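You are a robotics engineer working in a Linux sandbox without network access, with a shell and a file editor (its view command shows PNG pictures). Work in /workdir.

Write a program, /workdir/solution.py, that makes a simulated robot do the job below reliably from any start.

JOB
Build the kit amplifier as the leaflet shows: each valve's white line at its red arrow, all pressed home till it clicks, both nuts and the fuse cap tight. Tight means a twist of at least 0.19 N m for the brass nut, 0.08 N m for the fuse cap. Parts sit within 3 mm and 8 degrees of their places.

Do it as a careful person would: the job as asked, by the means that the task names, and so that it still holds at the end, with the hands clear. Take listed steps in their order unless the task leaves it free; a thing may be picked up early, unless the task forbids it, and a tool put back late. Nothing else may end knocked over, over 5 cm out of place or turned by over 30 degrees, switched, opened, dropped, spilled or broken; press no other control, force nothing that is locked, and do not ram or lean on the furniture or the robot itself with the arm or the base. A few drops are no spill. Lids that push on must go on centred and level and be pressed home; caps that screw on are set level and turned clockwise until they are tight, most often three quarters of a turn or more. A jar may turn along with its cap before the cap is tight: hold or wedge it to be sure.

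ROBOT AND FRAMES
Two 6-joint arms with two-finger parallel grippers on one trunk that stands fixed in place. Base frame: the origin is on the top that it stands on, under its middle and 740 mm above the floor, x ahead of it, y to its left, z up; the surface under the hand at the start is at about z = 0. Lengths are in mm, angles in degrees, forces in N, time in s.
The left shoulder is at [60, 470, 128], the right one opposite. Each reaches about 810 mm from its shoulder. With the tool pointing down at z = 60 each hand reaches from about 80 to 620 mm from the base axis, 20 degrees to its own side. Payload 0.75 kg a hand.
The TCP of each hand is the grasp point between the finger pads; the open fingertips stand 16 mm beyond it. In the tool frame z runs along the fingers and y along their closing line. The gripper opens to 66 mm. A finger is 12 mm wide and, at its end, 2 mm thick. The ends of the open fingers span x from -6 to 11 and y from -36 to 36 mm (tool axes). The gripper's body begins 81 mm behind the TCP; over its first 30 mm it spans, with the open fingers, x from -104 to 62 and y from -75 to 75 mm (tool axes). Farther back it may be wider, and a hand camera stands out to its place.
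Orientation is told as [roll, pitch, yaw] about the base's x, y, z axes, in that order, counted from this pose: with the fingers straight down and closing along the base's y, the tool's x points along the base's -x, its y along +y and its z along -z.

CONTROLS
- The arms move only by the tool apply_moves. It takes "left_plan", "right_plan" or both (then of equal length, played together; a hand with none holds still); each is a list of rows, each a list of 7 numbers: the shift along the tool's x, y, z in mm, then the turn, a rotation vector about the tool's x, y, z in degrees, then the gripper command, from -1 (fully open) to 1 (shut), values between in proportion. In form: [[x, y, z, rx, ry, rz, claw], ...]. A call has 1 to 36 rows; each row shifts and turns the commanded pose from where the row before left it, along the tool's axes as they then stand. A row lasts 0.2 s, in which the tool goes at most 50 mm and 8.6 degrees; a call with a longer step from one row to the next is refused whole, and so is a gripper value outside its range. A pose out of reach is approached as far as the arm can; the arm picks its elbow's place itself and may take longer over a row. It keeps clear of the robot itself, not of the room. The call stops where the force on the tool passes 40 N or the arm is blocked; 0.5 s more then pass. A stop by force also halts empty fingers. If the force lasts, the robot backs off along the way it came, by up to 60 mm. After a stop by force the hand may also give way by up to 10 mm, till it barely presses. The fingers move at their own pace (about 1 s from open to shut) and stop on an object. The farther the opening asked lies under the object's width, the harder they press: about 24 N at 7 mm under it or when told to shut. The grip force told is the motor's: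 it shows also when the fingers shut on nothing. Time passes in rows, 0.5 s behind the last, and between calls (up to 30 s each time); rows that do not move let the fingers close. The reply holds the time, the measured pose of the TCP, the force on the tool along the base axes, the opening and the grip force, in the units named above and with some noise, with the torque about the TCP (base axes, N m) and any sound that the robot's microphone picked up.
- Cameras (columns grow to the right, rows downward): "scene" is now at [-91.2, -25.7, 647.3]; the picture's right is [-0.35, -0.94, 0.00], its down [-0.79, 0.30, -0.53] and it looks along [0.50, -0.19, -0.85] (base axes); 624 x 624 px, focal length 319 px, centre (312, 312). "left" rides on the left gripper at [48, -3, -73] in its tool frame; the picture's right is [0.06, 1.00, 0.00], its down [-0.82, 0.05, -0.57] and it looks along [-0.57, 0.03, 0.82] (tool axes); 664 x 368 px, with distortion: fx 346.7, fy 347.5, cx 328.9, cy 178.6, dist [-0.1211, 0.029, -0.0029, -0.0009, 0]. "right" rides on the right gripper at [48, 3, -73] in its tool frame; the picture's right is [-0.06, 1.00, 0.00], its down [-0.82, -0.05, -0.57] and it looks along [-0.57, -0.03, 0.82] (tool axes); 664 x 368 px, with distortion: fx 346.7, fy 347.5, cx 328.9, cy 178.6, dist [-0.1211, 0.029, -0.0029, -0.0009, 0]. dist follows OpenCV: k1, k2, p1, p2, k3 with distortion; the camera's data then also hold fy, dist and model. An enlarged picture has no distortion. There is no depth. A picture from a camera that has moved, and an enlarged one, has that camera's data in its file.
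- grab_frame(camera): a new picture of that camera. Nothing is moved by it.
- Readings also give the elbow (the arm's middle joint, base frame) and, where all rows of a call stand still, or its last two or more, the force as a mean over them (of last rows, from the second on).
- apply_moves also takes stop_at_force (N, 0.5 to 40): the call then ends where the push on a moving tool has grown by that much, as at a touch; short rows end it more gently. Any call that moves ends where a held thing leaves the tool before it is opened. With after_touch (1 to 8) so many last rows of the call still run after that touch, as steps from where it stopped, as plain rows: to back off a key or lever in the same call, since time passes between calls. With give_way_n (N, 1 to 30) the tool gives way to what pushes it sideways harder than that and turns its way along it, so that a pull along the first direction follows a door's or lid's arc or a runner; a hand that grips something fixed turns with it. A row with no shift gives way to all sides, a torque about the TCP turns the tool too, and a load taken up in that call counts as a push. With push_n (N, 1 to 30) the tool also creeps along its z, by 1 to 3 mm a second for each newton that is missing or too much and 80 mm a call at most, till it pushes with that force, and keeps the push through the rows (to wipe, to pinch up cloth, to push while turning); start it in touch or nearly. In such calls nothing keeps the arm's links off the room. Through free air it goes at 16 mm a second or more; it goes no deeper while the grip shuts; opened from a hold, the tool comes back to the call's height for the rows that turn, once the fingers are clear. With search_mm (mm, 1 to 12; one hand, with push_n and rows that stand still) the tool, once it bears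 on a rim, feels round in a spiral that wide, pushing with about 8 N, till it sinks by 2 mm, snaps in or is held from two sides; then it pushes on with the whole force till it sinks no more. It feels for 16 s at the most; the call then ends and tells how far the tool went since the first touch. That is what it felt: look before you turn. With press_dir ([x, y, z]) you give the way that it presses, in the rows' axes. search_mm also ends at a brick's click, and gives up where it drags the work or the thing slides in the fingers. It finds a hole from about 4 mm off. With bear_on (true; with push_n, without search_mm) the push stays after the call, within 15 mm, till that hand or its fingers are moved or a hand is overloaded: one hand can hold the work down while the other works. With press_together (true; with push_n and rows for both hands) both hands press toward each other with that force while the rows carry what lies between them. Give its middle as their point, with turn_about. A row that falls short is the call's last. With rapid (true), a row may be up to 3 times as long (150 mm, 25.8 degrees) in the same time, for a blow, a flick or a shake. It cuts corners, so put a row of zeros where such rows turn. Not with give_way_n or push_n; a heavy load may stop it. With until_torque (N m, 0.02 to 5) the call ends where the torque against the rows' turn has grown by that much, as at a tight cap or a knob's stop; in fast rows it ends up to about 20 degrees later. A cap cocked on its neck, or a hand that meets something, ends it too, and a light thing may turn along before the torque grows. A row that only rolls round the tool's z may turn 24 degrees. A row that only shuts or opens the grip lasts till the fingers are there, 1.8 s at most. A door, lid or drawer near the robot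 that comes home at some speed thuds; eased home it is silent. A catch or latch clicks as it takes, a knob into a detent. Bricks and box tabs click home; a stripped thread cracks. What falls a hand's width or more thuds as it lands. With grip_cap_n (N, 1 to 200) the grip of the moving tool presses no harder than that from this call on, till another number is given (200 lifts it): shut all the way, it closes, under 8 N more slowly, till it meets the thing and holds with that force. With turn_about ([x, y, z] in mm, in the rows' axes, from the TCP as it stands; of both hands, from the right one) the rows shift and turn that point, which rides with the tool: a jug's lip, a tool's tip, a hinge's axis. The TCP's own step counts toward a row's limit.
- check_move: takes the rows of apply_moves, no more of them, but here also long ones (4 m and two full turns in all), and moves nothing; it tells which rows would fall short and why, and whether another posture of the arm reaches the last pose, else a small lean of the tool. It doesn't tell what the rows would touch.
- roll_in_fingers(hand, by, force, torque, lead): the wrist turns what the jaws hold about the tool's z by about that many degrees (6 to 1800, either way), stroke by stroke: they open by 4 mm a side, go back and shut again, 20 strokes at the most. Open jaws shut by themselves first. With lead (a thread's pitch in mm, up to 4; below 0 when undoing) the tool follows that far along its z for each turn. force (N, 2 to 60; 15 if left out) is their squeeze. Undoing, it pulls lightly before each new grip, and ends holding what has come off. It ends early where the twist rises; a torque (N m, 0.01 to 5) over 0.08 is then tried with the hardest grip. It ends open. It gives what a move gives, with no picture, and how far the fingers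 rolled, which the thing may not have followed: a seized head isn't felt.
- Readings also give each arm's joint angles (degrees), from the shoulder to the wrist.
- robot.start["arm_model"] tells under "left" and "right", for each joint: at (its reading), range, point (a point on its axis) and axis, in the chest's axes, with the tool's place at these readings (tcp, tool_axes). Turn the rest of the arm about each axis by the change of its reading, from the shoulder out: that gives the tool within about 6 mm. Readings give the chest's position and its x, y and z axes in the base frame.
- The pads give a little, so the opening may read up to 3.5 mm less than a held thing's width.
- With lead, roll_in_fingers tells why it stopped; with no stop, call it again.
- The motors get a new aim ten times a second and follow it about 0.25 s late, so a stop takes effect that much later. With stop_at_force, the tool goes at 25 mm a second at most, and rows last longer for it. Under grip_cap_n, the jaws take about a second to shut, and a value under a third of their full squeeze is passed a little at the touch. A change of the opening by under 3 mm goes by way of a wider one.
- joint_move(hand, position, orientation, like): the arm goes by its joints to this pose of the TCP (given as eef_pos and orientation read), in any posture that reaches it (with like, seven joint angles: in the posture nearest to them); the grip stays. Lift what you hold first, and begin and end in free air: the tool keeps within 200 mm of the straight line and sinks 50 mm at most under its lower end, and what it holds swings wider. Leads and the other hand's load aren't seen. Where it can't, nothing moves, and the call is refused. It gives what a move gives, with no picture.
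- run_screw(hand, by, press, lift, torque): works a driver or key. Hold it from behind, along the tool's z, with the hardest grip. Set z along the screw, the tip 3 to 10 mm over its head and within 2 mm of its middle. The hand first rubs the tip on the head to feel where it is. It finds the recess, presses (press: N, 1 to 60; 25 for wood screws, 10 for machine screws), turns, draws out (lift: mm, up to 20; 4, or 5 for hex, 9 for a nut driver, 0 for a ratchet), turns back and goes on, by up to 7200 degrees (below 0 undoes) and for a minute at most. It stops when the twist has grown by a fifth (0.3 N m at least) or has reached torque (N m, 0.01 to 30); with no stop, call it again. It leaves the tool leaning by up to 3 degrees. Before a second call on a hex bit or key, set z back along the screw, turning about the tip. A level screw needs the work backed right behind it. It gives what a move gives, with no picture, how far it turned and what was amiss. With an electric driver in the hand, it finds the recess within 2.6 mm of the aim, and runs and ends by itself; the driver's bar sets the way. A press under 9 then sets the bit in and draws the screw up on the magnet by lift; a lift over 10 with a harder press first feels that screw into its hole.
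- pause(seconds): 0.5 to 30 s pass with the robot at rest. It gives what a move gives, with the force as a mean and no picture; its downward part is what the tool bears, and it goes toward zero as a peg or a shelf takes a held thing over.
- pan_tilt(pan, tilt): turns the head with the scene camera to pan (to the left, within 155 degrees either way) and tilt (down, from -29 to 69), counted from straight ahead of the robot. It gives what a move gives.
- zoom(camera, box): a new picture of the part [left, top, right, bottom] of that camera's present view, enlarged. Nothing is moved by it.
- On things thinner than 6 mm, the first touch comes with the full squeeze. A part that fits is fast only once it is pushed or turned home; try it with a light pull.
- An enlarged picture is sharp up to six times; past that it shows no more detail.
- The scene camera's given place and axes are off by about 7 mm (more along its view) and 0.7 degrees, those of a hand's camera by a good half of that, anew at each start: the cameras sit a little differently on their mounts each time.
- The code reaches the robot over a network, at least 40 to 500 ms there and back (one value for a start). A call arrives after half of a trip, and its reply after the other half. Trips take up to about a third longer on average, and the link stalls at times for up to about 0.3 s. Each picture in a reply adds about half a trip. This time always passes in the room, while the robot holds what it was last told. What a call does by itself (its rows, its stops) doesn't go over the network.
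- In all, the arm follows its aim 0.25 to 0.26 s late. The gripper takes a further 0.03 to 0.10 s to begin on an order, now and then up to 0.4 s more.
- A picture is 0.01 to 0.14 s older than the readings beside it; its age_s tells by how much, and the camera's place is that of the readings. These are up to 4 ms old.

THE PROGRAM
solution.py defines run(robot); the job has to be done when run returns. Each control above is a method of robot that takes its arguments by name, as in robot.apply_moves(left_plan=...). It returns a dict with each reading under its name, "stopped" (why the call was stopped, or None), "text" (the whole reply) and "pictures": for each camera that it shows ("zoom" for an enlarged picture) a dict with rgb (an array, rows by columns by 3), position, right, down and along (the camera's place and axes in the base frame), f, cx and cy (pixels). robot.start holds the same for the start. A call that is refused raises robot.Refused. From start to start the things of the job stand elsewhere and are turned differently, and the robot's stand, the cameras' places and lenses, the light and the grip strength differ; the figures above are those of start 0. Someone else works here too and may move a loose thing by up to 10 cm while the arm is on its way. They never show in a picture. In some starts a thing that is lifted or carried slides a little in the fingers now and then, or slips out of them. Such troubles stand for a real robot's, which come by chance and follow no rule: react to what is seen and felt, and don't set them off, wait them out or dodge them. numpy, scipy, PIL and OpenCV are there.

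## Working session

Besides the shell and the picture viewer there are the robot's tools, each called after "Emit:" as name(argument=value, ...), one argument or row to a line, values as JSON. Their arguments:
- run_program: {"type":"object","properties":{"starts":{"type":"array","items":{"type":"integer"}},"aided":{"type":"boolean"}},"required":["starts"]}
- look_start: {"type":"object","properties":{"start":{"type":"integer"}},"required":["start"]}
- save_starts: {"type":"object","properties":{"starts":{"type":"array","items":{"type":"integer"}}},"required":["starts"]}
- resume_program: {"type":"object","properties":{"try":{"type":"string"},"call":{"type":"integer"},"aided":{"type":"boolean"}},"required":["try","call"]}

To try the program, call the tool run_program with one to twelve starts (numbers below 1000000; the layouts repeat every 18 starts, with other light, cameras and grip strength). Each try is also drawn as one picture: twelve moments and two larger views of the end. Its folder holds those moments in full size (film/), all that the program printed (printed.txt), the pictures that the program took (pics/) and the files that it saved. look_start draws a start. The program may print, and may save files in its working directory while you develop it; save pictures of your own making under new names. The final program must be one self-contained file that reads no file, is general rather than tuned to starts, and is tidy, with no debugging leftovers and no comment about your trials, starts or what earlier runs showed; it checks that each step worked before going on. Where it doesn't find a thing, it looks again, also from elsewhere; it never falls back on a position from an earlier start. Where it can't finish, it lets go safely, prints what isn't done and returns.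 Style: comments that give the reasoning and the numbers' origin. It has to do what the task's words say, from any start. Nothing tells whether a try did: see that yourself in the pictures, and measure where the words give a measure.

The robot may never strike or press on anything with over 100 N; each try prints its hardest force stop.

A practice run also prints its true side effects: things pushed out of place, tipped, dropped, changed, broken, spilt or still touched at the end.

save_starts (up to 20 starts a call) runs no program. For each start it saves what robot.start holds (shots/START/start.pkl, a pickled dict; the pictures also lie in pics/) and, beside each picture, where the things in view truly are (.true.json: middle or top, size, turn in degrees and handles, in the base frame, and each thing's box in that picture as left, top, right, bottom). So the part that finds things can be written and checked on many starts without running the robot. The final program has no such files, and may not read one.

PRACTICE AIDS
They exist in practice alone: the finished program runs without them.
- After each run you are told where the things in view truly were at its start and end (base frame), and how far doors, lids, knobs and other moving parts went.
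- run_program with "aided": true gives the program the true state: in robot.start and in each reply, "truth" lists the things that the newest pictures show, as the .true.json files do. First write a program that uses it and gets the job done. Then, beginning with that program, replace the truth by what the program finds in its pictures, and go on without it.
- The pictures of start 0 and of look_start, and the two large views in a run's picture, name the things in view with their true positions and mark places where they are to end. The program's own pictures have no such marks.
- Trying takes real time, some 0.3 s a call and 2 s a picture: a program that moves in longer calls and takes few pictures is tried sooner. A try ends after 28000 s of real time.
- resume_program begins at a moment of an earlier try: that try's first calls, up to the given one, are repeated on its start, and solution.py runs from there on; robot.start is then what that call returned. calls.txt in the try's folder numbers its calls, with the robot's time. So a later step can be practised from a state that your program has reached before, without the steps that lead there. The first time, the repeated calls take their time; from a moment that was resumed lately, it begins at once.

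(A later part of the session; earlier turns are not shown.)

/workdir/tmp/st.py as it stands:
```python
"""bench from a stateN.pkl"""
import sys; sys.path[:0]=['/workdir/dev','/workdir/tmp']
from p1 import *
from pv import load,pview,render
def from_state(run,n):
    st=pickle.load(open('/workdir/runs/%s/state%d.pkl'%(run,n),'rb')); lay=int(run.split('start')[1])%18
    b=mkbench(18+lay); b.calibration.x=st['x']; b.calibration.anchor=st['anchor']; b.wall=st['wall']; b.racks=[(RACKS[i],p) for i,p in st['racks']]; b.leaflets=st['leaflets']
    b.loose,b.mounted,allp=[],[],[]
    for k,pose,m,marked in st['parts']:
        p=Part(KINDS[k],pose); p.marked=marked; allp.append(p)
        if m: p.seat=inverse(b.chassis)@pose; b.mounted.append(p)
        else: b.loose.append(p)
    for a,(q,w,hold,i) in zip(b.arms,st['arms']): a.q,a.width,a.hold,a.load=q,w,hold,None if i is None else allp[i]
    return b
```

```bash
cd /workdir && cat src/60_bench.py
```

```text
# ---------------------------------------------------------------------------------------------
# The bench: what is known to be where, and how to find out
# ---------------------------------------------------------------------------------------------

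# The table within reach of the arms: x from, x to, y from, y to.
TABLE = (-60, 640, -680, 500)
AZIMUTHS = np.arange(0, 360, 10)
SPINS = np.array([turn(2, azimuth) for azimuth in AZIMUTHS])


def pointing_down(at, yaw=0.0, pitch=0.0):
    return shift(*at) @ turn(2, yaw) @ turn(1, pitch) @ TOOL_DOWN


def robot_solids():
    """The flange of the head's pole, and each arm's plate, base and the box behind it."""
    solids = [Solid(np.eye(4), 35, 52)]
    for y in (-470, 470):
        solids += [Solid(shift(60, y), 12, 99), Solid(shift(60, y), 100, 72),
                   Solid(shift(-70, y), 65, half=(65, 60))]
    return solids


class Bench:
    """The robot and its map of the table."""

    def __init__(self, robot):
        self.robot, self.calibration = robot, Calibration()
        self.arms = [Arm(robot, name, self.calibration) for name in ("left", "right")]
        self.loose, self.mounted, self.lookalikes = [], [], []
        self.racks, self.leaflets = [], []
        # For each kind of part that a hand has lost, where that happened.
        self.lost = {}
        # Till the wall on the right is seen, it is taken to stand close by the arm's base.
        self.wall = -600.0
        # After troubles, plans get chance costs of up to this much, so that they are not repeated.
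        self.whim, self.chance = 0.0, np.random.default_rng(0)
        self.overview = self.mosaic = self.clutter = None

    @property
    def chassis(self):
        return self.calibration.chassis()

    def supports(self):
        return ([shape.solid(pose) for shape, pose in self.racks]
                + [LEAFLET.solid(pose) for pose in self.leaflets]
                + [Solid(self.chassis, PLATE + 1, half=(162, 97))] + robot_solids())

    def level(self, point):
        """The height of what a part there lies on: the chassis or the table."""
        return PLATE * (abs(put(inverse(self.chassis), point)[:2]) < (150, 95)).all()

    def parts(self, but=None):
        for part in self.mounted:
            part.pose = self.chassis @ part.seat
        return [part for part in self.loose + self.mounted + self.lookalikes if part is not but]

    def solids(self, but=None):
        """All that hides things."""
        return (self.supports() + [Solid(self.chassis @ shift(*FUSE_HOLDER), 68, 6.5)]
                + [part.solid for part in self.parts(but)])

    def obstacles(self, but=None):
        """All that a hand must keep off. The robot itself gives its pole a wide berth."""
        fittings = ([(at, PLATE + height, radius) for at, radius, height, _, _ in SOCKETS]
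                    + [(at, 108, 3) for at in STUDS] + [(at, 63.5, 3) for at in SHAFTS] + [(LAMP, 61, 4.6)])
        return (self.solids(but) + [Solid(self.chassis @ shift(*at), *size) for at, *size in fittings]
                + [Solid(np.eye(4), 700, 26), Solid(np.eye(4), 40, 60),
                   Solid(shift(300, self.wall - 50), 900, half=(700, 50))])

    # Looking

    def look(self, camera, points=None, margin=12):
        """A picture with the hands masked; enlarged about some points, if those are given."""
        if points is None:
            view = self.view(self.robot.grab_frame(camera=camera)["pictures"][camera], camera)
        else:
            whole = self.overview
            if camera != "scene":
                whole = View(self.robot.start["pictures"][camera], camera)
                whole.joints = self.calibration.arms[camera].q
            whole.pose = self.calibration.camera(whole)
            pixels, scale = whole.project(points), whole.scale(points.mean(0))
            half = np.maximum(np.ptp(pixels, axis=0) / 2 + margin * scale, 32 * scale)
            half = whole.size * np.clip((half / whole.size).max(), 1 / 12, 1 / 2)
            middle = np.clip((pixels.min(0) + pixels.max(0)) / 2, half, whole.size - half)
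            view = self.view(self.zoom(camera, *middle - half, *middle + half), camera)
        return view

    def glance(self, arm):
        """A hand's picture to seek parts in. The fingers' edges may lie 10 pixels off their mask."""
        view = self.look(arm.name)
        view.covered = cv2.dilate(view.covered, np.ones((25, 25)))
        return view

    def zoom(self, camera, *box):
        return self.robot.zoom(camera=camera, box=[*map(float, box)])["pictures"]["zoom"]

    def view(self, picture, camera):
        view = View(picture, camera)
        for arm in self.arms:
            if camera == arm.name:
                view.joints = arm.joints_at(view.stated @ inverse(arm.mount))
            if camera in ("scene", arm.name):
                for piece in hand_pieces(arm.width)[:None if camera == "scene" else 4]:
                    view.cover(put(arm.pose, corners(piece)))
        view.pose = self.calibration.camera(view)
        return view

    def fit_chassis(self, view, wide=False, learn=True, hiding=()):
        """Fits the chassis to a view; if that holds, the calibration learns from it."""
        def outline(view, pose):
            rows = chassis_outline(put(inverse(pose), view.eye))
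            return unhidden(np.column_stack([put(pose, rows[:, :3]), rows]), view.eye, hiding)[:, 3:]

        hiding = [*hiding, *(part.solid for part in self.parts() if part in self.mounted)]
        slopes, noise, expected = self.calibration.apparent(view)
        if not learn:
            expected = expected + np.diag([1.5, 1.5, 0.5, 0.1, 0.1, 0.3]) ** 2
        starts = [self.chassis]
        if wide:
            # Before calibration a hand's camera is off by up to 10 degrees and 30 mm. So poses are
            # drawn from what is expected, and each is swung about the camera to where it fits best.
            edges, drawn = EdgeMap(view, 2, 1.0), []
            rows = outline(view, self.chassis)[::2]
            for x in [np.zeros(6), *self.chance.multivariate_normal(np.zeros(6), 1.5 * expected, 150)]:
                pose = self.chassis @ twist(x)
                for reach in (110, 4):
                    score, offset = edges.best(moved(pose, rows), reach)
                    swing = np.r_[0, 0, 0, np.degrees(offset[::-1] / view.focal * (-1, 1)), 0]
                    pose = view.pose @ twist(swing) @ inverse(view.pose) @ pose
                drawn.append((score, pose))
            starts += [pose for _, pose in sorted(drawn, key=lambda entry: -entry[0])[:7]]
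        reaches = (8, 6, 5, 4, 3, 2, 2)[0 if wide else 1:]
        fit = max((Fit([view], outline, self.chassis, expected, reaches, start) for start in starts),
                  key=lambda fit: fit.hits)
        # True fits have 70 to 90 % of their samples on edges, false ones under 50 %.
        fit.sound = fit.support > 0.6 and fit.hits > 25
        if learn and fit.sound:
            self.calibration.learn(view, fit, slopes, noise)
        return fit

    def find_chassis(self):
        self.overview = self.look("scene")
        for rough in [self.chassis] * bool(self.racks) + chassis_candidates(self.overview):
            self.calibration.free_chassis(rough)
            plate = put(rough, rectangle(-150, 150, -95, 95, PLATE, 30)[:, :3])
            if self.fit_chassis(self.look("scene", plate, 25), wide=True).sound:
                return
        raise Trouble("the chassis is not to be seen")

    def calibrate(self):
        """Each hand looks at the chassis from five sides, high above all that stands about; from
        more if some of those show it poorly."""
        for arm in self.arms:
            higher = lifted(arm.pose, max(230 - arm.pose[2, 3], 0))
            stops = [q for q in map(arm.solve, (higher, self.home(arm))) if q is not None]
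            arm.sync()
            arm.follow(arm.sweep(*stops))
        self.robot.pan_tilt(pan=0, tilt=60)
        self.find_chassis()
        sides = [(0, 0, 220, 90), (60, 0, 190, 70), (0, -25, 190, 110), (-60, 0, 190, 70), (0, 15, 200, 70),
                 (30, -12, 240, 110), (-30, -12, 240, 110), (0, 0, 260, 120), (0, -12, 180, 80)]
        for arm in self.arms:
            middle, good = self.chassis[:3, 3], 0
            for tried, (aside, pitch, height, back) in enumerate(sides):
                yaw = heading(middle - arm.shoulder) + aside
                way = (middle - put(turn(2, yaw), back * EX) - arm.shoulder) * (1, 1, 0)
                at = arm.shoulder * (1, 1, 0) + unit(way) * min(length(way), 470) + height * EZ
                q = arm.solve(pointing_down(at, yaw, pitch))
                if q is not None and (tried < 5 or good < 4):
                    arm.sync()
                    arm.follow(arm.sweep(q))
                    good += self.fit_chassis(self.look(arm.name), wide=good < 3).sound
            arm.follow(arm.sweep(arm.reach(self.home(arm))))
            if good < 3:
                raise Trouble(f"the {arm.name} hand's camera does not make out the chassis")

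    def survey(self):
        """Maps the table from eight enlarged pictures of the scene camera, joined into one."""
        for arm in self.arms:
            self.park(arm)
        self.find_chassis()
        side = int(0.48 * self.overview.focal[0])
        tiles = [[self.zoom("scene", x, y, x + side, y + side) for x in 312 + side * np.arange(-2, 2)]
                 for y in (322 - side, 322)]
        joined = np.vstack([np.hstack([tile["rgb"] for tile in row]) for row in tiles])
        self.mosaic = self.view({**tiles[0][0], "rgb": joined}, "scene")
        self.overview.pose = self.mosaic.pose
        if not self.racks:
            self.map_furniture()
        self.map_parts()

    def map_furniture(self):
        self.wall = min(self.wall, table_end(self.overview) + 4)
        for _ in range(2):
            pose = find_furniture([self.overview, self.mosaic], LEAFLET, range(-24, 25, 2),
                                  (380, 710, -500, 930), self.supports()[:-7])
            self.leaflets += [pose] * (pose is not None)
        for rack in RACKS:
            pose = find_furniture([self.mosaic], rack, range(-6, 7, 2), TABLE, self.supports()[:-7])
            self.racks += [(rack, pose)] * (pose is not None)

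    def map_parts(self):
        """Forgets the parts that are no longer where they were, and finds all that are missing."""
        def gone(part):
            hiding = in_the_way(self.solids(part), view, part.kind, part.pose)
            shown = unhidden(put(part.pose, part.kind.points), view.eye, hiding)
            return (view.shows(view.project(shown)).sum() > 0.5 * len(part.kind.points)
                    and recognised(view, part.kind, part.pose, STANDING, hiding, 2).score < 0.35)

        view = self.mosaic
        for parts in (self.lookalikes, self.loose):
            for part in [*filter(gone, parts)]:
                parts.remove(part)
                if parts is self.loose:
                    self.lost[part.kind] = part.centre
        self.adopt([view], self.missing(), TABLE)
        plate = Solid(self.chassis, PLATE, half=(150, 95))
        self.adopt([view], {kind: 1 for kind in self.missing() if kind in self.lost},
                   np.c_[plate.low, plate.high][:2].ravel(), PLATE)
        # Edges that no known thing explains may be those of something low, like another kit's parts.
        plain = view.without(self.solids())
        plain.covered = cv2.dilate(plain.covered, np.ones((9, 9)))
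        edges = np.clip((view.slopes - 3) / 6, 0, 1) * (plain.covered == 0)
        self.clutter = cv2.GaussianBlur(edges.astype(np.float32), (0, 0), 3 * view.scale(300 * EX))

    def missing(self):
        have = [part.kind for part in self.loose + self.mounted]
        return {kind: kind.count - have.count(kind) for kind in KINDS if have.count(kind) < kind.count}

    def adopt(self, views, wanted, zone, level=0.0):
        found = find_parts(views, wanted, zone, self.supports(), self.racks, self.parts(), level)
        self.loose += found
        self.wall = min([self.wall] + [part.centre[1] - 75 for part in found])
        return found

    def cluttered(self, points):
        """How much unexplained detail the scene camera saw at some points, from 0 to 1."""
        return self.mosaic.sample(self.mosaic.project(points), self.clutter)[..., 0]

    def in_sight(self, view, points):
        """Which points a view shows."""
        shown = view.shows(view.project(points))
        for solid in self.solids():
            shown &= ~solid.hides(points, view.eye)
        return shown

    def search(self, kind):
        """Looks for a part with the hands' cameras: first where the scene camera can't see, and
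        near where it was lost. Failing that, what was turned down before gets another look."""
        x, y = np.meshgrid(np.arange(*TABLE[:2], 20), np.arange(*TABLE[2:], 20))
        spots = np.stack([x.ravel(), y.ravel(), 0.0 * x.ravel() + 14], 1)
        if kind in self.lost:
            spots[Solid(self.chassis, PLATE, half=(150, 95)).gap(spots) < 0, 2] += PLATE
        far = np.min([length(spots - arm.shoulder) for arm in self.arms], 0)
        free = np.min([solid.gap(spots) for solid in self.supports()], 0) > 12
        costs = (3 * length(spots - self.lost[kind]) if kind in self.lost else far)
        order = np.argsort(costs + 600 * self.in_sight(self.mosaic, spots))
        spots = spots[order][(free & (far < 660))[order]]
        while len(spots):
            level = spots[:, 2] == spots[0, 2]
            near = level & (length(spots - spots[0]) < 70)
            middle = spots[near].mean(0)
            view = self.look_from_above(middle)
            if view is not None:
                zone = np.repeat(middle[:2], 2) + (-130, 130, -130, 130)
                if self.adopt([view], {kind: 1}, zone, middle[2] - 14):
                    return
                near = level & (length(spots - middle) < 110) & self.in_sight(view, spots)
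            near[0] = True
            spots = spots[~near]
        doubted = [part for part in self.lookalikes if part.kind is kind]
        if not doubted:
            raise Trouble(f"no {kind.name} is to be found")
        self.lookalikes.remove(doubted[0])
        self.loose.append(doubted[0])

    def look_from_above(self, point):
        """A hand's picture of a point from 230 mm away; None if no hand has a clear view."""
        arm = min(self.arms, key=lambda arm: length(arm.shoulder - point))
        # The camera looks between the fingers at this point of the tool frame.
        aim = put(arm.mount, 230 * unit(np.array([0, -0.2, 1])))
        tilts = np.array([turn(1, tilt) for tilt in (0, 20, -20, 40)])
        tools = (shift(*point) @ SPINS[::3, None, None] @ tilts[:, None] @ SPINS[::3] @ TOOL_DOWN
                 @ shift(*-aim)).reshape(-1, 4, 4)
        eyes = (tools @ arm.mount)[:, :3, 3]
        costs = self.strain(arm, tools) + 8 * (1 - unit(eyes - point)[:, 2])
        hand = np.vstack([BODY_POINTS, finger_points(OPENING)])
        for k in np.argsort(costs)[:min(np.isfinite(costs).sum(), 100)]:
            if (len(unhidden(point[None], eyes[k], self.supports()))
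                    and clearances(self.obstacles(), tools[k:k + 1], hand) > 15):
                self.take_turn(arm)
                arm.set_opening(OPENING)
                with contextlib.suppress(Trouble):
                    self.travel(arm, tools[k])
                    return self.glance(arm)
        return None

    # Moving about

    def strain(self, arm, tools):
        """What a posture costs: nothing with all joints well within their ranges, infinity beyond.

        The elbow has the widest margin, since the joints jitter when the arm is nearly straight.
        """
        q = joints(arm.shoulder, tools) - self.calibration.offsets(arm.name, np.zeros(6))
        low, high = q - JOINT_LOW, JOINT_HIGH - q
        cramped = np.maximum(1 - np.minimum(low / (20, 20, 45, 30, 20, 20), high / 15), 0)
        cost = cramped ** 2 @ (4, 4, 7, 4, 4, 2) + (q[..., 3] / 60) ** 2
        possible = (np.minimum(low, high) > 3).all(-1) & (arm.elbow_y(q) > self.wall + 6)
        return np.where(possible, cost, np.inf)

    @staticmethod
    def home(arm):
        """Where a hand waits: out of the other's way and of the scene camera's view of the table."""
        return pointing_down((300, arm.shoulder[1], 280))

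    def park(self, arm):
        if length(arm.pose[:3, 3] - self.home(arm)[:3, 3]) > 60:
            self.travel(arm, self.home(arm))

    def take_turn(self, arm):
        for other in self.arms:
            if other is not arm:
                self.park(other)

    def travel(self, arm, goal):
        """Takes a hand, and what it holds, through free air to a pose."""
        width = arm.width if arm.load else max(arm.width, (1 - arm.claw) * OPENING / 2)
        points = [BODY_POINTS, finger_points(width)]
        if arm.load:
            points.append(put(arm.hold, arm.load.kind.points))
        arm.sync()
        stops = route(arm, goal, self.obstacles(arm.load), np.vstack(points), self.wall)
        arm.follow(arm.sweep(*stops))
```

```bash
cd /workdir && cat src/40_arm.py | sed -n 150,419p; cat src/50_room.py
```

```text
def surface(pieces, step):
    """Points all over some pieces of the gripper, no farther apart than the step."""
    points = []
    for a, b in pieces:
        for share in np.linspace(0, 1, int(abs(b[4] - a[4]) / step) + 2):
            x0, x1, y0, y1, z = a + share * (b - a)
            x, y = np.meshgrid(np.linspace(x0, x1, int(abs(x1 - x0) / step) + 2),
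                               np.linspace(y0, y1, int(abs(y1 - y0) / step) + 2))
            outer = (x == x0) | (x == x1) | (y == y0) | (y == y1) | (share == 0)
            points.append(np.stack([x, y, 0 * x + z], -1)[outer])
    return np.vstack(points)


def finger_points(width):
    pieces = hand_pieces(width)
    return np.vstack([surface(pieces[:2], 8), surface(pieces[2:4], 16)])


BODY_POINTS = surface(hand_pieces(0)[4:], 20)


class Arm:
    """One arm, moved by true poses of its TCP."""

    def __init__(self, robot, name, calibration):
        self.robot, self.name, self.calibration = robot, name, calibration
        calibration.arms[name] = self
        model = robot.start["arm_model"][name]
        self.shoulder = np.add(robot.start["chest position"], model["point"][1])
        self.signs = np.array([model["axis"][0][2], 1, 1] * 2)[[0, 1, 2, 3, 4, 3]]
        # All that was heard, and where the hand was when a latch gave way.
        self.sounds, self.pops = [], []
        # Tool poses that the robot has turned down.
        self.barred = []
        self.read(robot.start)
        self.mount = inverse(self.stated) @ stated_pose(robot.start["pictures"][name])
        self.command = self.stated
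        self.synced = False
        self.extra, self.doubt = np.zeros((6, 2)), np.tile(np.diag([0.3, 0.1]) ** 2, (6, 1, 1))
        self.claw = -1.0
        # The part in the fingers, and its pose in the tool frame.
        self.load = self.hold = None

    def read(self, reply):
        self.reply = reply
        axes = Rotation.from_euler("xyz", reply[self.name + "_orientation"], degrees=True)
        self.stated = frame(axes.as_matrix(), reply[self.name + "_eef_pos"]) @ TOOL_DOWN
        self.q = self.joints_at(self.stated)
        self.width = reply[self.name + "_width"]
        self.sounds += [reply["heard"]] if "heard" in reply else []
        self.pops += [self.stated[:3, 3]] * (reply.get("heard") == "pop")
        return reply

    def joints_at(self, stated):
        """The joint readings are rounded to 0.1 degree, the pose is finer: use that if it can."""
        told = np.delete(self.reply[self.name + "_joint angles"], 2) * self.signs
        q = joints(self.shoulder, stated)
        return told + wrap(q - told) if q[2] > 20 else told

    def pose_at(self, q):
        return links(self.shoulder, q + self.calibration.offsets(self.name, q))[-1]

    @property
    def pose(self):
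        return self.pose_at(self.q)

    def solve(self, pose):
        """Joint readings that give a true pose; None out of reach."""
        q = joints(self.shoulder, pose)
        q = q - self.calibration.offsets(self.name, q - self.calibration.offsets(self.name, q))
        return q if (q > JOINT_LOW).all() and (q < JOINT_HIGH).all() else None

    def elbow_y(self, q):
        """How far to the right the arm sticks out: by its elbow (48 mm thick), or leaning back by
        the corner of its upper arm (35 mm)."""
        waist, upper = np.sin(np.radians(q[..., 0])), np.radians(q[..., 1])
        return self.shoulder[1] + np.minimum(
            UPPER_ARM * np.sin(upper + np.radians(UPPER_ARM_BEND)) * waist - 48,
            300 * np.sin(upper) * waist - 35)

    def reach(self, pose):
        q = self.solve(pose)
        if q is None:
            raise Trouble("out of reach")
        return q

    def play(self, commands):
        """Plays commanded joint angles, a row for each, split up where a row would be too long."""
        rows = []
        for q in commands:
            goal = links(self.shoulder, q)[-1]
            whole = untwist(inverse(self.command) @ goal)
            only_rolls = abs(whole[:5]).max() < 0.02
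            count = int(max(length(whole[:3]) / 48, length(whole[3:]) / (23.9 if only_rolls else 8.4))) + 1
            for left in range(count, 0, -1):
                step = untwist(inverse(self.command) @ goal) / left
                step[:5] *= not only_rolls
                self.command = self.command @ twist(step)
                rows.append([*map(float, step), float(self.claw)])
        for first in range(0, len(rows), 36):
            reply = self.send(rows[first:first + 36])
            if reply["stopped"]:
                break
        return reply

    def send(self, rows, **options):
        reply = self.read(self.robot.apply_moves(**{self.name + "_plan": rows}, **options))
        if reply["stopped"] or "out of reach" in reply["text"] or "push_n" in options:
            # After a stop or a guided move the robot's command is only roughly known.
            self.command, self.synced = self.stated, False
        return reply

    def sync(self):
        """joint_move takes an absolute pose, which makes the command known again. For free air."""
        if self.synced:
            return
        goal = links(self.shoulder, self.resting(self.q))[-1]
        turns = Rotation.from_matrix((goal @ TOOL_DOWN)[:3, :3]).as_euler("xyz", degrees=True)
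        try:
            self.read(self.robot.joint_move(
                hand=self.name, position=goal[:3, 3].tolist(), orientation=turns.tolist(),
                like=self.reply[self.name + "_joint angles"]))
            self.command, self.synced = goal, True
        except self.robot.Refused:
            pass

    def resting(self, q):
        """The command under which the joints stay at q."""
        return q - slack(q)[0] - self.extra[:, 0]

    def leading(self, path):
        """Commands for a run of joint angles, each just far enough ahead to make its joint slide."""
        ways = np.tanh(np.diff([self.q, *path], axis=0) / 0.06)
        return [self.resting(q) + (slack(q)[1] - self.extra[:, 1]) * way for q, way in zip(path, ways)]

    def permits(self, *poses):
        """Whether the robot would go through some poses; it keeps well off its own body."""
        path = [*map(self.solve, poses)]
        if any(q is None for q in path):
            return False
        self.sync()
        commands = self.leading([*np.linspace(self.q, path[0], 8)[1:], *path[1:]])
        goals = [self.command] + [links(self.shoulder, q)[-1] for q in commands]
        rows = [[*map(float, untwist(inverse(a) @ b)), self.claw] for a, b in zip(goals, goals[1:])]
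        return "short" not in self.robot.check_move(**{self.name + "_plan": rows})["text"]

    def follow(self, path, touching=False):
        """Runs along joint angles. The lead is taken back at the end, or the joints would creep on."""
        steps, commands = np.diff([self.q, *path], axis=0), self.leading(path)
        reply = self.play(commands + [commands[-1], self.resting(path[-1])])
        if reply["stopped"] and not touching:
            raise Trouble(reply["stopped"])
        if self.synced and not touching:
            self.learn(self.q - path[-1], np.tanh(steps[-1] / 0.06), abs(steps).sum())

    def wind(self, command):
        """Turns the hand clockwise to a command; returns the torque against that, in N m."""
        reply = self.play([command])
        if reply["stopped"]:
            raise Trouble(reply["stopped"])
        return -self.pose[:3, 2] @ reply[self.name + "_moment"]

    def learn(self, miss, way, travelled):
        """A Kalman filter for each joint: how much more it hangs and how much less it trails than
        slack() says. A joint lands within about 0.12 degree; its sag drifts as the arm travels."""
        self.doubt[:, 0, 0] += min(0.001 * travelled, 0.05)
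        self.doubt[:, 1, 1] += 0.0005
        slopes = np.stack([np.ones(6), way], 1) * (abs(way) > 0.8)[:, None]
        both = (self.doubt @ slopes[..., None])[..., 0]
        gain = both / ((both * slopes).sum(1) + 0.12 ** 2)[:, None]
        self.extra = np.clip(self.extra + gain * miss[:, None], (-3, -0.4), (3, 0.2))
        self.doubt -= gain[:, :, None] * both[:, None]

    def settle(self, goal, within, point=(0, 0, 0), way=EZ):
        """Nudges the joints till a point of the tool frame is so near to where the goal puts it.

        Errors along the way it will go on count less. The wrist joints jump by 0.3 degree when they
        break free, so they are left alone once the tool points right to 0.8 degree, and each try
        asks for less.
        """
        for nudges in range(8):
            miss = put(goal, point) - put(self.pose, point)
            askew = length(untwist(inverse(goal) @ self.pose)[3:]) > 0.8
            near = length(miss - 0.7 * (miss @ way) * way) < within + 0.12 * nudges
            if nudges == 7 or near and not askew:
                return
            if askew:
                self.follow([self.reach(goal)])
            else:
                _, slopes = derivative(
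                    lambda q: put(self.pose_at(np.r_[q, self.q[3:]]), point), self.q[:3])
                self.follow([self.q + np.r_[np.linalg.solve(slopes, miss), 0, 0, 0]])

    def dip(self, goal, point, above, below, within=0.5):
        """Lets a point of the tool frame down through where a goal puts it, from so far above to so
        far below, by the shoulder alone. Returns how far above that place it ends.

        Joints that move together get out of step by their friction, which throws the point a
        millimetre aside. One joint keeps to its arc, and drags nothing if it is held up.
        """
        q, target = self.reach(goal), put(goal, point)
        down = np.degrees(1 / length((target - self.shoulder)[:2])) * np.eye(6)[1]
        start = self.pose_at(q - above * down)
        self.line(start, 4, touching=True)
        self.settle(start, within, point, unit(put(start, point) - target))
        drop = put(self.pose, point)[2] - target[2] + below
        self.follow(np.linspace(self.q, self.q + drop * down, int(abs(drop) / 1.6) + 2)[1:], touching=True)
        return put(self.pose, point)[2] - target[2]

    @property
    def give(self):
        """How far beyond a contact the tool is asked to go to press with 6 N. The shoulder yields
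        a radian to 150 N m, so the arm is four times as stiff at half the reach."""
        return 6 * length((self.pose[:3, 3] - self.shoulder)[:2]) ** 2 / 150e3

    def nudge_down(self, depth):
        """Asks the shoulder alone for so many mm more, and half a degree for its friction; but for
        no more than it takes to press lightly."""
        reach = length((self.pose[:3, 3] - self.shoulder)[:2])
        down = min(np.degrees(depth / reach) + 0.5, np.degrees(self.give / reach)) * np.eye(6)[1]
        self.follow([self.q + share * down for share in (0.6, 0.8, 1)], touching=True)

    def undip(self, height):
        """Lifts the tool by the shoulder alone."""
        up = -np.degrees(height / length((self.pose[:3, 3] - self.shoulder)[:2])) * np.eye(6)[1]
        self.follow(np.linspace(self.q, self.q + up, int(height / 4) + 2)[1:], touching=True)

    def sweep(self, *stops):
        """Joint angles from here through the stops, one set for each row, slower at the end."""
        path, q = [], self.q
        for stop in stops:
            marks = [self.pose_at(q + (stop - q) * k / 4) for k in range(5)]
            steps = np.array([untwist(inverse(a) @ b) for a, b in zip(marks, marks[1:])])
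            count = int(4 * max(length(steps[:, :3]).max() / 40, length(steps[:, 3:]).max() / 7.5)) + 1
            path += [q + (stop - q) * (k + 1) / count for k in range(count)]
            q = stop
        before = path[-2] if len(path) > 1 else self.q
        return np.array(path[:-1] + [before + 0.7 * (q - before), q])

    def line(self, goal, step, touching=False):
        """Goes straight to a pose, by at most so many mm a row."""
        if not touching:
            self.sync()
        start = self.pose
        whole = untwist(inverse(start) @ goal)
        count = int(max(length(whole[:3]) / step, length(whole[3:]) / 6)) + 1
        self.follow([self.reach(between(start, goal, (k + 1) / count)) for k in range(count)], touching)

    def rise(self, height):
        """Lifts the command straight up from wherever a push has left it."""
        rows = int(height / 4) + 1
        self.command = lifted(self.command, height)
        return self.send([[*map(float, height / rows * self.stated[2, :3]), 0.0, 0.0, 0.0, self.claw]] * rows)

    def still(self, count):
        return [[0.0] * 6 + [self.claw]] * count

    def press(self, force, rows=6, **options):
        """Pushes straight down, however the tool leans."""
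        return self.send(self.still(rows), push_n=force, press_dir=(-self.pose[2, :3]).tolist(), **options)

    def set_opening(self, width):
        """The fingers follow during the next rows."""
        self.claw = float(np.clip(1 - 2 * width / OPENING, -1, 1))

    def jaws(self, width):
        self.set_opening(width)
        self.send(self.still(1))


# ---------------------------------------------------------------------------------------------
# Keeping clear of things
# ---------------------------------------------------------------------------------------------

AMPLE = 20.0


def clearances(solids, poses, points):
    """For each pose, how near its points come to the table or a solid (AMPLE at the most)."""
    poses = np.asarray(poses)
    placed = points @ poses[:, :3, :3].transpose(0, 2, 1) + poses[:, None, :3, 3]
    least = np.minimum(placed[..., 2].min(1), AMPLE)
    owner, placed = np.repeat(np.arange(len(poses)), len(points)), placed.reshape(-1, 3)
    low, high = placed.min(0) - AMPLE, placed.max(0) + AMPLE
    for solid in solids:
        if (solid.low < high).all() and (solid.high > low).all():
            near = np.flatnonzero(placed[:, 2] < solid.high[2] + AMPLE)
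            for axis in range(2):
                along = placed[near, axis]
                near = near[(along > solid.low[axis] - AMPLE) & (along < solid.high[axis] + AMPLE)]
            np.minimum.at(least, owner[near], solid.gap(placed[near]))
    return least


def route(arm, goal, solids, points, wall):
    """Joint angles to pass on the way to a tool pose: up, across and down, as low as is clear.

    It keeps 12 mm from the solids, though near its ends it need be no clearer than they are.
    Long ways pass over the tallest loose part (108 mm), in case one has been moved unseen.
    """
    def overhead(pose, level):
        """Raises the lowest point to a level. The hand leans about that point: toward the
        shoulder when it is too far off, away from it when the arm would fold too tightly."""
        lowest = min(put(pose, points), key=lambda point: point[2])
        stops, rise = [], level - lowest[2]
        axis = unit(np.cross(EZ, arm.shoulder - lowest))
        for step in np.diff(np.r_[0:rise:25, max(rise, 0)]):
            pose, lowest = lifted(pose, step), lowest + step * EZ
            for _ in range(20):
                q = arm.solve(pose)
                if q is not None and q[2] > 30 and arm.elbow_y(q) > wall + 7:
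                    stops.append(q)
                    break
                sense = -1.5 if joints(arm.shoulder, pose)[2] > 80 else 1
                pose = shift(*lowest) @ twist(np.r_[0, 0, 0, sense * axis]) @ shift(*-lowest) @ pose
        return stops

    def shortfall(stops):
        path = [arm.q]
        for a, b in zip([arm.q] + stops, stops):
            count = int(abs(b - a) @ (0.6, 0.6, 0.5, 0.3, 0.3, 0.12)) + 1
            path += [a + (b - a) * (k + 1) / count for k in range(count)]
        poses = np.array([arm.pose_at(q) for q in path])
        gaps = np.minimum(clearances(solids, poses, points), arm.elbow_y(np.array(path)) - wall + 6)
        away = length(poses[:, None, :3, 3] - poses[[0, -1], :3, 3])
        return (np.minimum((gaps[[0, -1]] - 1 + 0.05 * away).min(1), 12) - gaps).max()

    def detours(a, b):
        """Straight across; with the arm folded, which keeps it off the far things; or swerving."""
        yield []
        yield [q * (1, 0, 0, 0, 0, 1) + (0, -15, 95, 0, 95, 0) for q in (a, b)]
        for waist, roll in ((20, 0), (-20, 0), (0, 70), (0, -70), (40, 0), (-40, 0)):
            yield [np.clip((a + b) / 2 + (waist, 0, 0, 0, 0, roll), JOINT_LOW, JOINT_HIGH)]

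    @functools.cache
    def ways(level):
        ups, downs = overhead(start, level), overhead(goal, level)[::-1] + [end]
        return [ups + middle + downs for middle in detours([arm.q, *ups][-1], downs[0])]

    start, end, options = arm.pose, arm.reach(goal), []
    near = length(goal[:3, 3] - start[:3, 3]) < 70
    for detour in range(8):
        for level in (0, 90, 125, 170, 215, 280)[0 if near else 2:]:
            stops = ways(level)[detour]
            options.append((shortfall(stops), stops))
            if options[-1][0] <= 0.8 * detour:
                return stops
    missing, stops = min(options, key=lambda option: option[0])
    if missing > 8:
        raise Trouble("no clear way")
    return stops
```

```bash
cd /workdir && time python3 tmp/q1.py; ls runs | tail -20; ls runs/027_start155; cat dev/hooks.py
```

```text
027_start155 164 wall -703 [ 133.6 -572.    15. ] offs [-1.9  0.3 -0.4  4.9  0.5  5.1]
feasible
(23, 16) gap [ 5.3 42.4  4.7 44.2 68.2] read 0.2 lean 45 to -20 strain 1.3 body 20 [-35.5   9.3 139.2 -11.3  75.7 171.7] elbow -581
(33, 16) gap [ 2.8 40.6  4.5 44.1 71.4] read 0.2 lean 45 to -20 strain 1.2 body 20 [-35.5   8.3 139.1 -11.2  76.8 171.5] elbow -578
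(3, 32) gap [ 24.    1.   25.9   1.9 126.9] read -6.1 lean 25 to -40 strain 0.0 body 4 [-48.4  -9.4 146.9  -3.8  67.2  -6.1] elbow -526
(65, 15) gap [ 6.4 36.4  0.7 33.7 53. ] read -6.2 lean 25 to -30 strain 0.9 body 20 [-44.   -9.7 146.6  -6.3  67.5 169.7] elbow -524
(12, 32) gap [ 23.6   0.5  27.1   3.4 128.6] read -4.5 lean 25 to -40 strain 0.0 body 3 [-48.3 -10.  146.5  -3.8  68.3  -6.2] elbow -523
(43, 16) gap [ 0.3 38.8  4.5 44.1 74.9] read 0.3 lean 45 to -20 strain 1.2 body 20 [-35.5   7.2 138.9 -11.2  78.  171.2] elbow -574
any
(23, 12) gap [25.3 27.  32.2 33.9 73.9] read None lean 45 to -60 strain inf body -50 [ -57.4   10.7  136.7    1.9   77.5 -178.6] elbow -615
(33, 12) gap [23.2 25.  32.  33.8 77. ] read None lean 45 to -60 strain inf body -50 [ -57.4    9.8  136.6    1.9   78.6 -178.5] elbow -611
(23, 11) gap [30.  22.2 36.7 28.7 73.7] read None lean 45 to -70 strain inf body -48 [ -62.8   10.5  137.2    5.2   77.1 -176.1] elbow -619
(43, 12) gap [21.2 23.  32.1 33.8 80.4] read None lean 45 to -60 strain inf body -50 [ -57.4    8.7  136.5    1.9   79.8 -178.5] elbow -606
(23, 13) gap [20.4 31.6 26.6 38.1 73.4] read None lean 45 to -50 strain inf body -46 [-51.9  10.8 136.7  -1.4  77.5 178.9] elbow -609
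(65, 12) gap [22.4 24.2 20.3 22.3 51.9] read None lean 25 to -60 strain inf body -8 [ -56.7   -8.9  145.7    1.5   68.1 -177.6] elbow -529
025_start140
025_start141
025_start142
025_start143
026_start144
026_start146
026_start147
026_start149
026_start152
026_start155
026_start156
026_start161
027_start143
027_start144
027_start146
027_start155
027_start162
027_start164
027_start171
027_start173
calls.pkl
calls.txt
film.png
log.txt
pics.pkl
printed.txt
solution.py
state164.pkl
state230.pkl
state295.pkl
state360.pkl
state425.pkl
state490.pkl
state555.pkl
state620.pkl
state685.pkl
state750.pkl
state80.pkl
state94.pkl
import pickle, time, traceback, sys, os, inspect
np.set_printoptions(precision=1, suppress=True, linewidth=220)
START=int(os.getcwd().split('start')[-1]) if 'start' in os.path.basename(os.getcwd()) else -1
LOG=open('log.txt','w')
def log(*a): print('%6.1f'%SPY.t,'#%d'%SPY.n,*a,file=LOG,flush=True)
TN={TRANSFORMER:'output transformer',CAPACITOR:'plug-in capacitor'}
class Spy:
    """dev only: logs every call"""
    def __init__(s, robot):
        s._r=robot; s.start=robot.start; s.Refused=robot.Refused; s.log=[]; s.n=0; s.truth=robot.start.get('truth') or []; s.t=0; s.pics=[]; s.bench=None
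    def __getattr__(s, name):
        def call(**kw):
            try: r=getattr(s._r,name)(**kw)
            except s.Refused as e: log('REFUSED',name,str(e)[:200]); raise
            s.n+=1; s.t=r.get('t',s.t)
            if r.get('pictures'): s.truth=r.get('truth') or []
            s.log.append(dict(n=s.n,name=name,kw=kw,by=[f.f_code.co_name for f in frames()][:7],r={k:v for k,v in r.items() if k not in('pictures','truth','text')}))
            extra=[l.split('; the commanded')[0] for l in r['text'].split('\n') if not l.startswith(('t:','left_','right_','chest','head pan','left joints','right joints','taken')) and 'it has an f' not in l and l.strip()]
            extra=[l for l in extra if not l.startswith('stops so far')]
            if extra and name not in('grab_frame','zoom') and 'every row' not in extra[0]: log('      [%s]'%name,' | '.join(extra))
            return r
        return call
def frames():
    f=sys._getframe(2)
    while f: yield f; f=f.f_back
def true_of(kind,near):
    c=[t for t in SPY.truth if t['name']==TN.get(kind,kind.name)]
    t=min(c,key=lambda t:length(np.array(t['centre'])-near),default=None)
    return t if t and length(np.array(t['centre'])-near)<120 else None
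def world():
    """true frame -> my frame, by the chassis"""
    c=[t for t in SPY.truth if 'chassis' in t['name']]
    if c: SPY.W=SPY.bench.chassis@inverse(shift(*c[0]['centre'][:2])@turn(2,c[0]['yaw']))
    return getattr(SPY,'W',np.eye(4))
def vs_truth(kind,pose):
    W=world(); c=put(pose,kind.middle); t=true_of(kind,put(inverse(W),c))
    if not t: return 'no truth'
    return 'true-mine %s yaw %.0f tilt %s z %s'%(put(W,t['centre'])-c,wrap(t['yaw']+heading(W[:,0])-heading(pose[:,0])),t.get('tilt'),t.get('foot_top_z'))
def hook(cls,name,before=None,after=None):
    f=getattr(cls,name)
    def g(self,*a,**k):
        x=before(self,*a,**k) if before else None
        r=f(self,*a,**k)
        if after: after(self,r,x,*a,**k)
        return r
    g.__code__=g.__code__.replace(co_name='_'); setattr(cls,name,g)
def keep_view(b,v,x,pic,cam):
    by=[f.f_code.co_name for f in frames() if f.f_code.co_name not in('_','look','close_look')]
    SPY.pics.append(dict(n=SPY.n,t=SPY.t,p={**{k:q for k,q in pic.items() if k!='rgb'},'png':cv2.imencode('.webp',pic['rgb'],[cv2.IMWRITE_WEBP_QUALITY,95])[1]},cam=cam,pose=v.pose,tag=by[0],by=by[:4],chassis=b.chassis,tool={a.name:(a.pose,a.width) for a in b.arms},truth=SPY.truth,
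        parts=[(KINDS.index(p.kind),p.pose,p in b.mounted) for p in b.parts()]))
hook(Bench,'view',after=keep_view)
def looked(h,r,x,part,pose,spread,reach,camera=None):
    v,seen=r; p=SPY.pics[-1]; p.update(kind=KINDS.index(part.kind),guess=pose,spread=spread,seen=seen.pose,score=seen.score)
    d=untwist(inverse(h.arm.pose)@seen.pose@shift(*part.kind.middle))[:3]-untwist(inverse(h.arm.pose)@pose@shift(*part.kind.middle))[:3]
    log('   look',p['tag'],'%.2f'%seen.score,'moved(tool)',d,'turn %.1f'%angle(pose[:3,2],seen.pose[:3,2]),'w',h.arm.width,vs_truth(part.kind,seen.pose))
hook(Handler,'close_look',after=looked)
hook(Bench,'fit_chassis',before=lambda b,*a,**k:b.chassis,after=lambda b,f,x,v,*a,**k:log('   chassis',v.camera,'sup %.2f hits %d'%(f.support,f.hits),untwist(inverse(x)@f.pose),'' if f.sound else 'UNSOUND',a,k.get('learn','')))
hook(Handler,'pick',before=lambda h,p,g,o:log('PICK',p.kind.name,h.arm.name,'at',p.centre,'lean %.0f'%lean(p.pose),'tilt %.0f'%angle(g[:3,2],-EZ),'open',o,'score %.2f'%p.score))
hook(Handler,'set_down',before=lambda h,p:(log('SET DOWN',p[:3,3]),h.arm.load)[1],after=lambda h,r,p,pose:h.close_look(p,p.pose,ENLARGED*np.array([6,6,.5,.2,.2,.1]),8) if EXTRA else None)
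def mounted(h,r,p,place):
    if not r: return log('   SWUNG')
    h.bench.parts(); log('   mounted',vs_truth(p.kind,p.pose),'likeness %.2f'%likeness([LASTVIEW[0]],p.kind,p.pose,h.bench.solids(p)))
LASTVIEW=[None]; hook(Bench,'look',after=lambda b,v,x,*a,**k:LASTVIEW.__setitem__(0,v))
hook(Handler,'mount',before=lambda h,pl:(log('MOUNT',pl.kind.name,pl.seat[:2,3]),h.arm.load)[1],after=mounted)
SEAT=[None]
def state(a,tag):
    r=a.reply; n=a.name
    log('    ',tag,untwist(inverse(SEAT[0])@a.pose@a.hold) if a.load and SEAT[0] is not None else '','F',r.get(n+'_mean force',r[n+'_wrist_force']),r[n+'_moment'],'w',a.width,'' if a.synced else 'unsynced')
hook(Handler,'insert',before=lambda h,s,pl,m:SEAT.__setitem__(0,s),after=lambda h,r,x,s,pl,m:(log('   inserted',r,h.arm.sounds[-3:],'tool lean %.0f'%angle(h.arm.pose[:3,2],-EZ)),SEAT.__setitem__(0,None)))
DIP=[None]
def settled(a,r,x,goal,within,point=(0,0,0),way=EZ):
    m=put(a.pose,point)-put(goal,point); DIP[0]=m-way*m[2]/way[2]
hook(Arm,'settle',after=settled)
hook(Arm,'dip',before=lambda a,*x,**k:SPY.n,after=lambda a,r,n,*x,**k:state(a,'dip(%d) %.1f miss %s'%(SPY.n-n,r,DIP[0][:2])))
hook(Arm,'follow',after=lambda a,r,x,*p,**k:state(a,'wring') if 'wring' in [f.f_code.co_name for f in frames()][:3] else None)
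hook(Arm,'nudge_down',after=lambda a,r,x,d:state(a,'nudge %.1f'%d))
hook(Handler,'check_hold',before=lambda h:h.arm.hold,after=lambda h,r,x:log('   hold',untwist(h.arm.hold@inverse(x)),vs_truth(h.arm.load.kind,h.held)) if h.arm.hold is not x else None)
hook(Handler,'lower',after=lambda h,r,x,p,ht,st:state(h.arm,'lower %.0f'%ht))
hook(Arm,'press',after=lambda a,r,x,f,*aa,**k:state(a,'press %d %s'%(f,k or '')))
hook(Handler,'find_line',after=lambda h,r,x:log('   line',h.arm.load.marked))
_agreed=agreed_line
def agreed_line(c):
    r=_agreed(c); log('     contrast max %.0f at %d ->'%(np.nanmax(c[-1]),np.nanargmax(c[-1])) if np.isfinite(c[-1]).any() else 'nan',r); return r
hook(Handler,'press_home',before=lambda h,p,g:log('PRESS HOME',p.kind.name,h.arm.name),after=lambda h,r,x,p,g:log('   pressed %.1f'%r,h.arm.sounds[-3:]))
WINDS=[]
hook(Arm,'wind',after=lambda a,r,x,c:WINDS.append(r))
def stroked(h,r,x,p,g,span,tq):
    log('    stroke from %d gone %d aim %.2f'%(p.turned,r[0],tq),'w %.1f->%.1f'%(x[1],h.arm.width),'g',h.arm.reply[h.arm.name+'_gripper_force'],'drift',(h.arm.pose@inverse(g)-x[0])[:3,3],' '.join('%d'%round(100*w) for w in WINDS)); WINDS.clear()
hook(Handler,'stroke',before=lambda h,p,g,*a:(h.arm.pose@inverse(g),h.arm.width),after=stroked)
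hook(Arm,'permits',after=lambda a,r,x,*p:None if r and len(p)==2 else log('    permits',r,'r %.0f z %.0f lean %.0f'%(length((p[-2][:3,3]-a.shoulder)[:2]),p[-2][2,3],angle(p[-2][:3,2],-EZ))))
hook(Handler,'tighten',before=lambda h,p,g,s,o:log('TIGHTEN',p.kind.name,h.arm.name,'span',s,'open',o,'tilt %.0f'%angle(g[:3,2],-EZ)),after=lambda h,r,x,p,*a:(h.bench.parts(),h.bench.look(h.arm.name),log('   tightened',vs_truth(p.kind,p.pose))) if EXTRA else None)
hook(Bench,'survey',before=lambda b:log('SURVEY'),after=lambda b,r,x:log('   missing',[k.name for k in b.missing()],'racks',len(b.racks),'leaflets',len(b.leaflets),'fallen',[p.kind.name for p in b.loose if not p.upright],'min score %.2f'%min([p.score for p in b.loose]+[1])))
hook(Bench,'search',before=lambda b,k:log('SEARCH',k.name))
hook(Job,'recover',before=lambda j,s:log('RECOVER'))
def snapshot():
    b=SPY.bench
    if b is None or b.mosaic is None: return
    st=dict(x=b.calibration.x,anchor=b.calibration.anchor,wall=b.wall,racks=[(RACKS.index(r),p) for r,p in b.racks],leaflets=b.leaflets,
        parts=[(KINDS.index(p.kind),p.pose,p in b.mounted,p.marked) for p in b.parts()],arms=[(a.q,a.width,a.hold,b.parts().index(a.load) if a.load in b.parts() else None) for a in b.arms])
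    pickle.dump(st,open('state%d.pkl'%SPY.n,'wb'))
def _tr(self,*a):
    snapshot()
    log('TROUBLE',*a,[f.f_code.co_name for f in frames() if f.f_code.co_name!='_'][:5])
Trouble.__init__=_tr
hook(Bench,'__init__',after=lambda b,r,x,robot:setattr(SPY,'bench',b))
EXTRA=False; ONLY={}
_steps=steps
def steps():
    return [s for i,s in enumerate(_steps()) if i in ONLY.get(START,range(99))]
_run=run
def run(robot):
    global SPY
    SPY=Spy(robot); T=time.time(); C=time.process_time()
    try: _run(SPY)
    except Exception: traceback.print_exc(file=sys.stdout); traceback.print_exc(file=LOG)
    try:
        b=SPY.bench; b.look('scene',put(b.chassis,rectangle(-150,150,-95,95,80,30)[:,:3]),30)
        for p in b.mounted: log('END',p.kind.name,vs_truth(p.kind,b.chassis@p.seat))
    except Exception: traceback.print_exc(file=LOG)
    pickle.dump(SPY.log,open('calls.pkl','wb')); pickle.dump(SPY.pics,open('pics.pkl','wb')); import resource; print('real %.0f cpu %.0f sim %.0f calls %d began %s rss %d'%(time.time()-T,time.process_time()-C,SPY.t,SPY.n,time.strftime('%H:%M',time.gmtime(T)),resource.getrusage(resource.RUSAGE_SELF).ru_maxrss//1024))
_adv=Job.advance
def noisy(job,step):
    try: return _adv(job,step)
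    except (ArithmeticError,LookupError,TypeError,ValueError): traceback.print_exc(file=sys.stdout); traceback.print_exc(file=LOG); raise
Job.advance=noisyTraceback (most recent call last):
  File "/workdir/tmp/q1.py", line 5, in <module>
    b=from_state(run,n); p=[p for p in b.loose if p.kind is FUSE_CAP and p.centre[1]<0][0]; a=b.arms[1]
                           ~~~~~~~~~~~~~~~~~~~~~~~~~~~~~~~~~~~~~~~~~~~~~~~~~~~~~~~~~~~~^^^
IndexError: list index out of range

real	0m3.545s
user	0m3.216s
sys	0m0.324s
```

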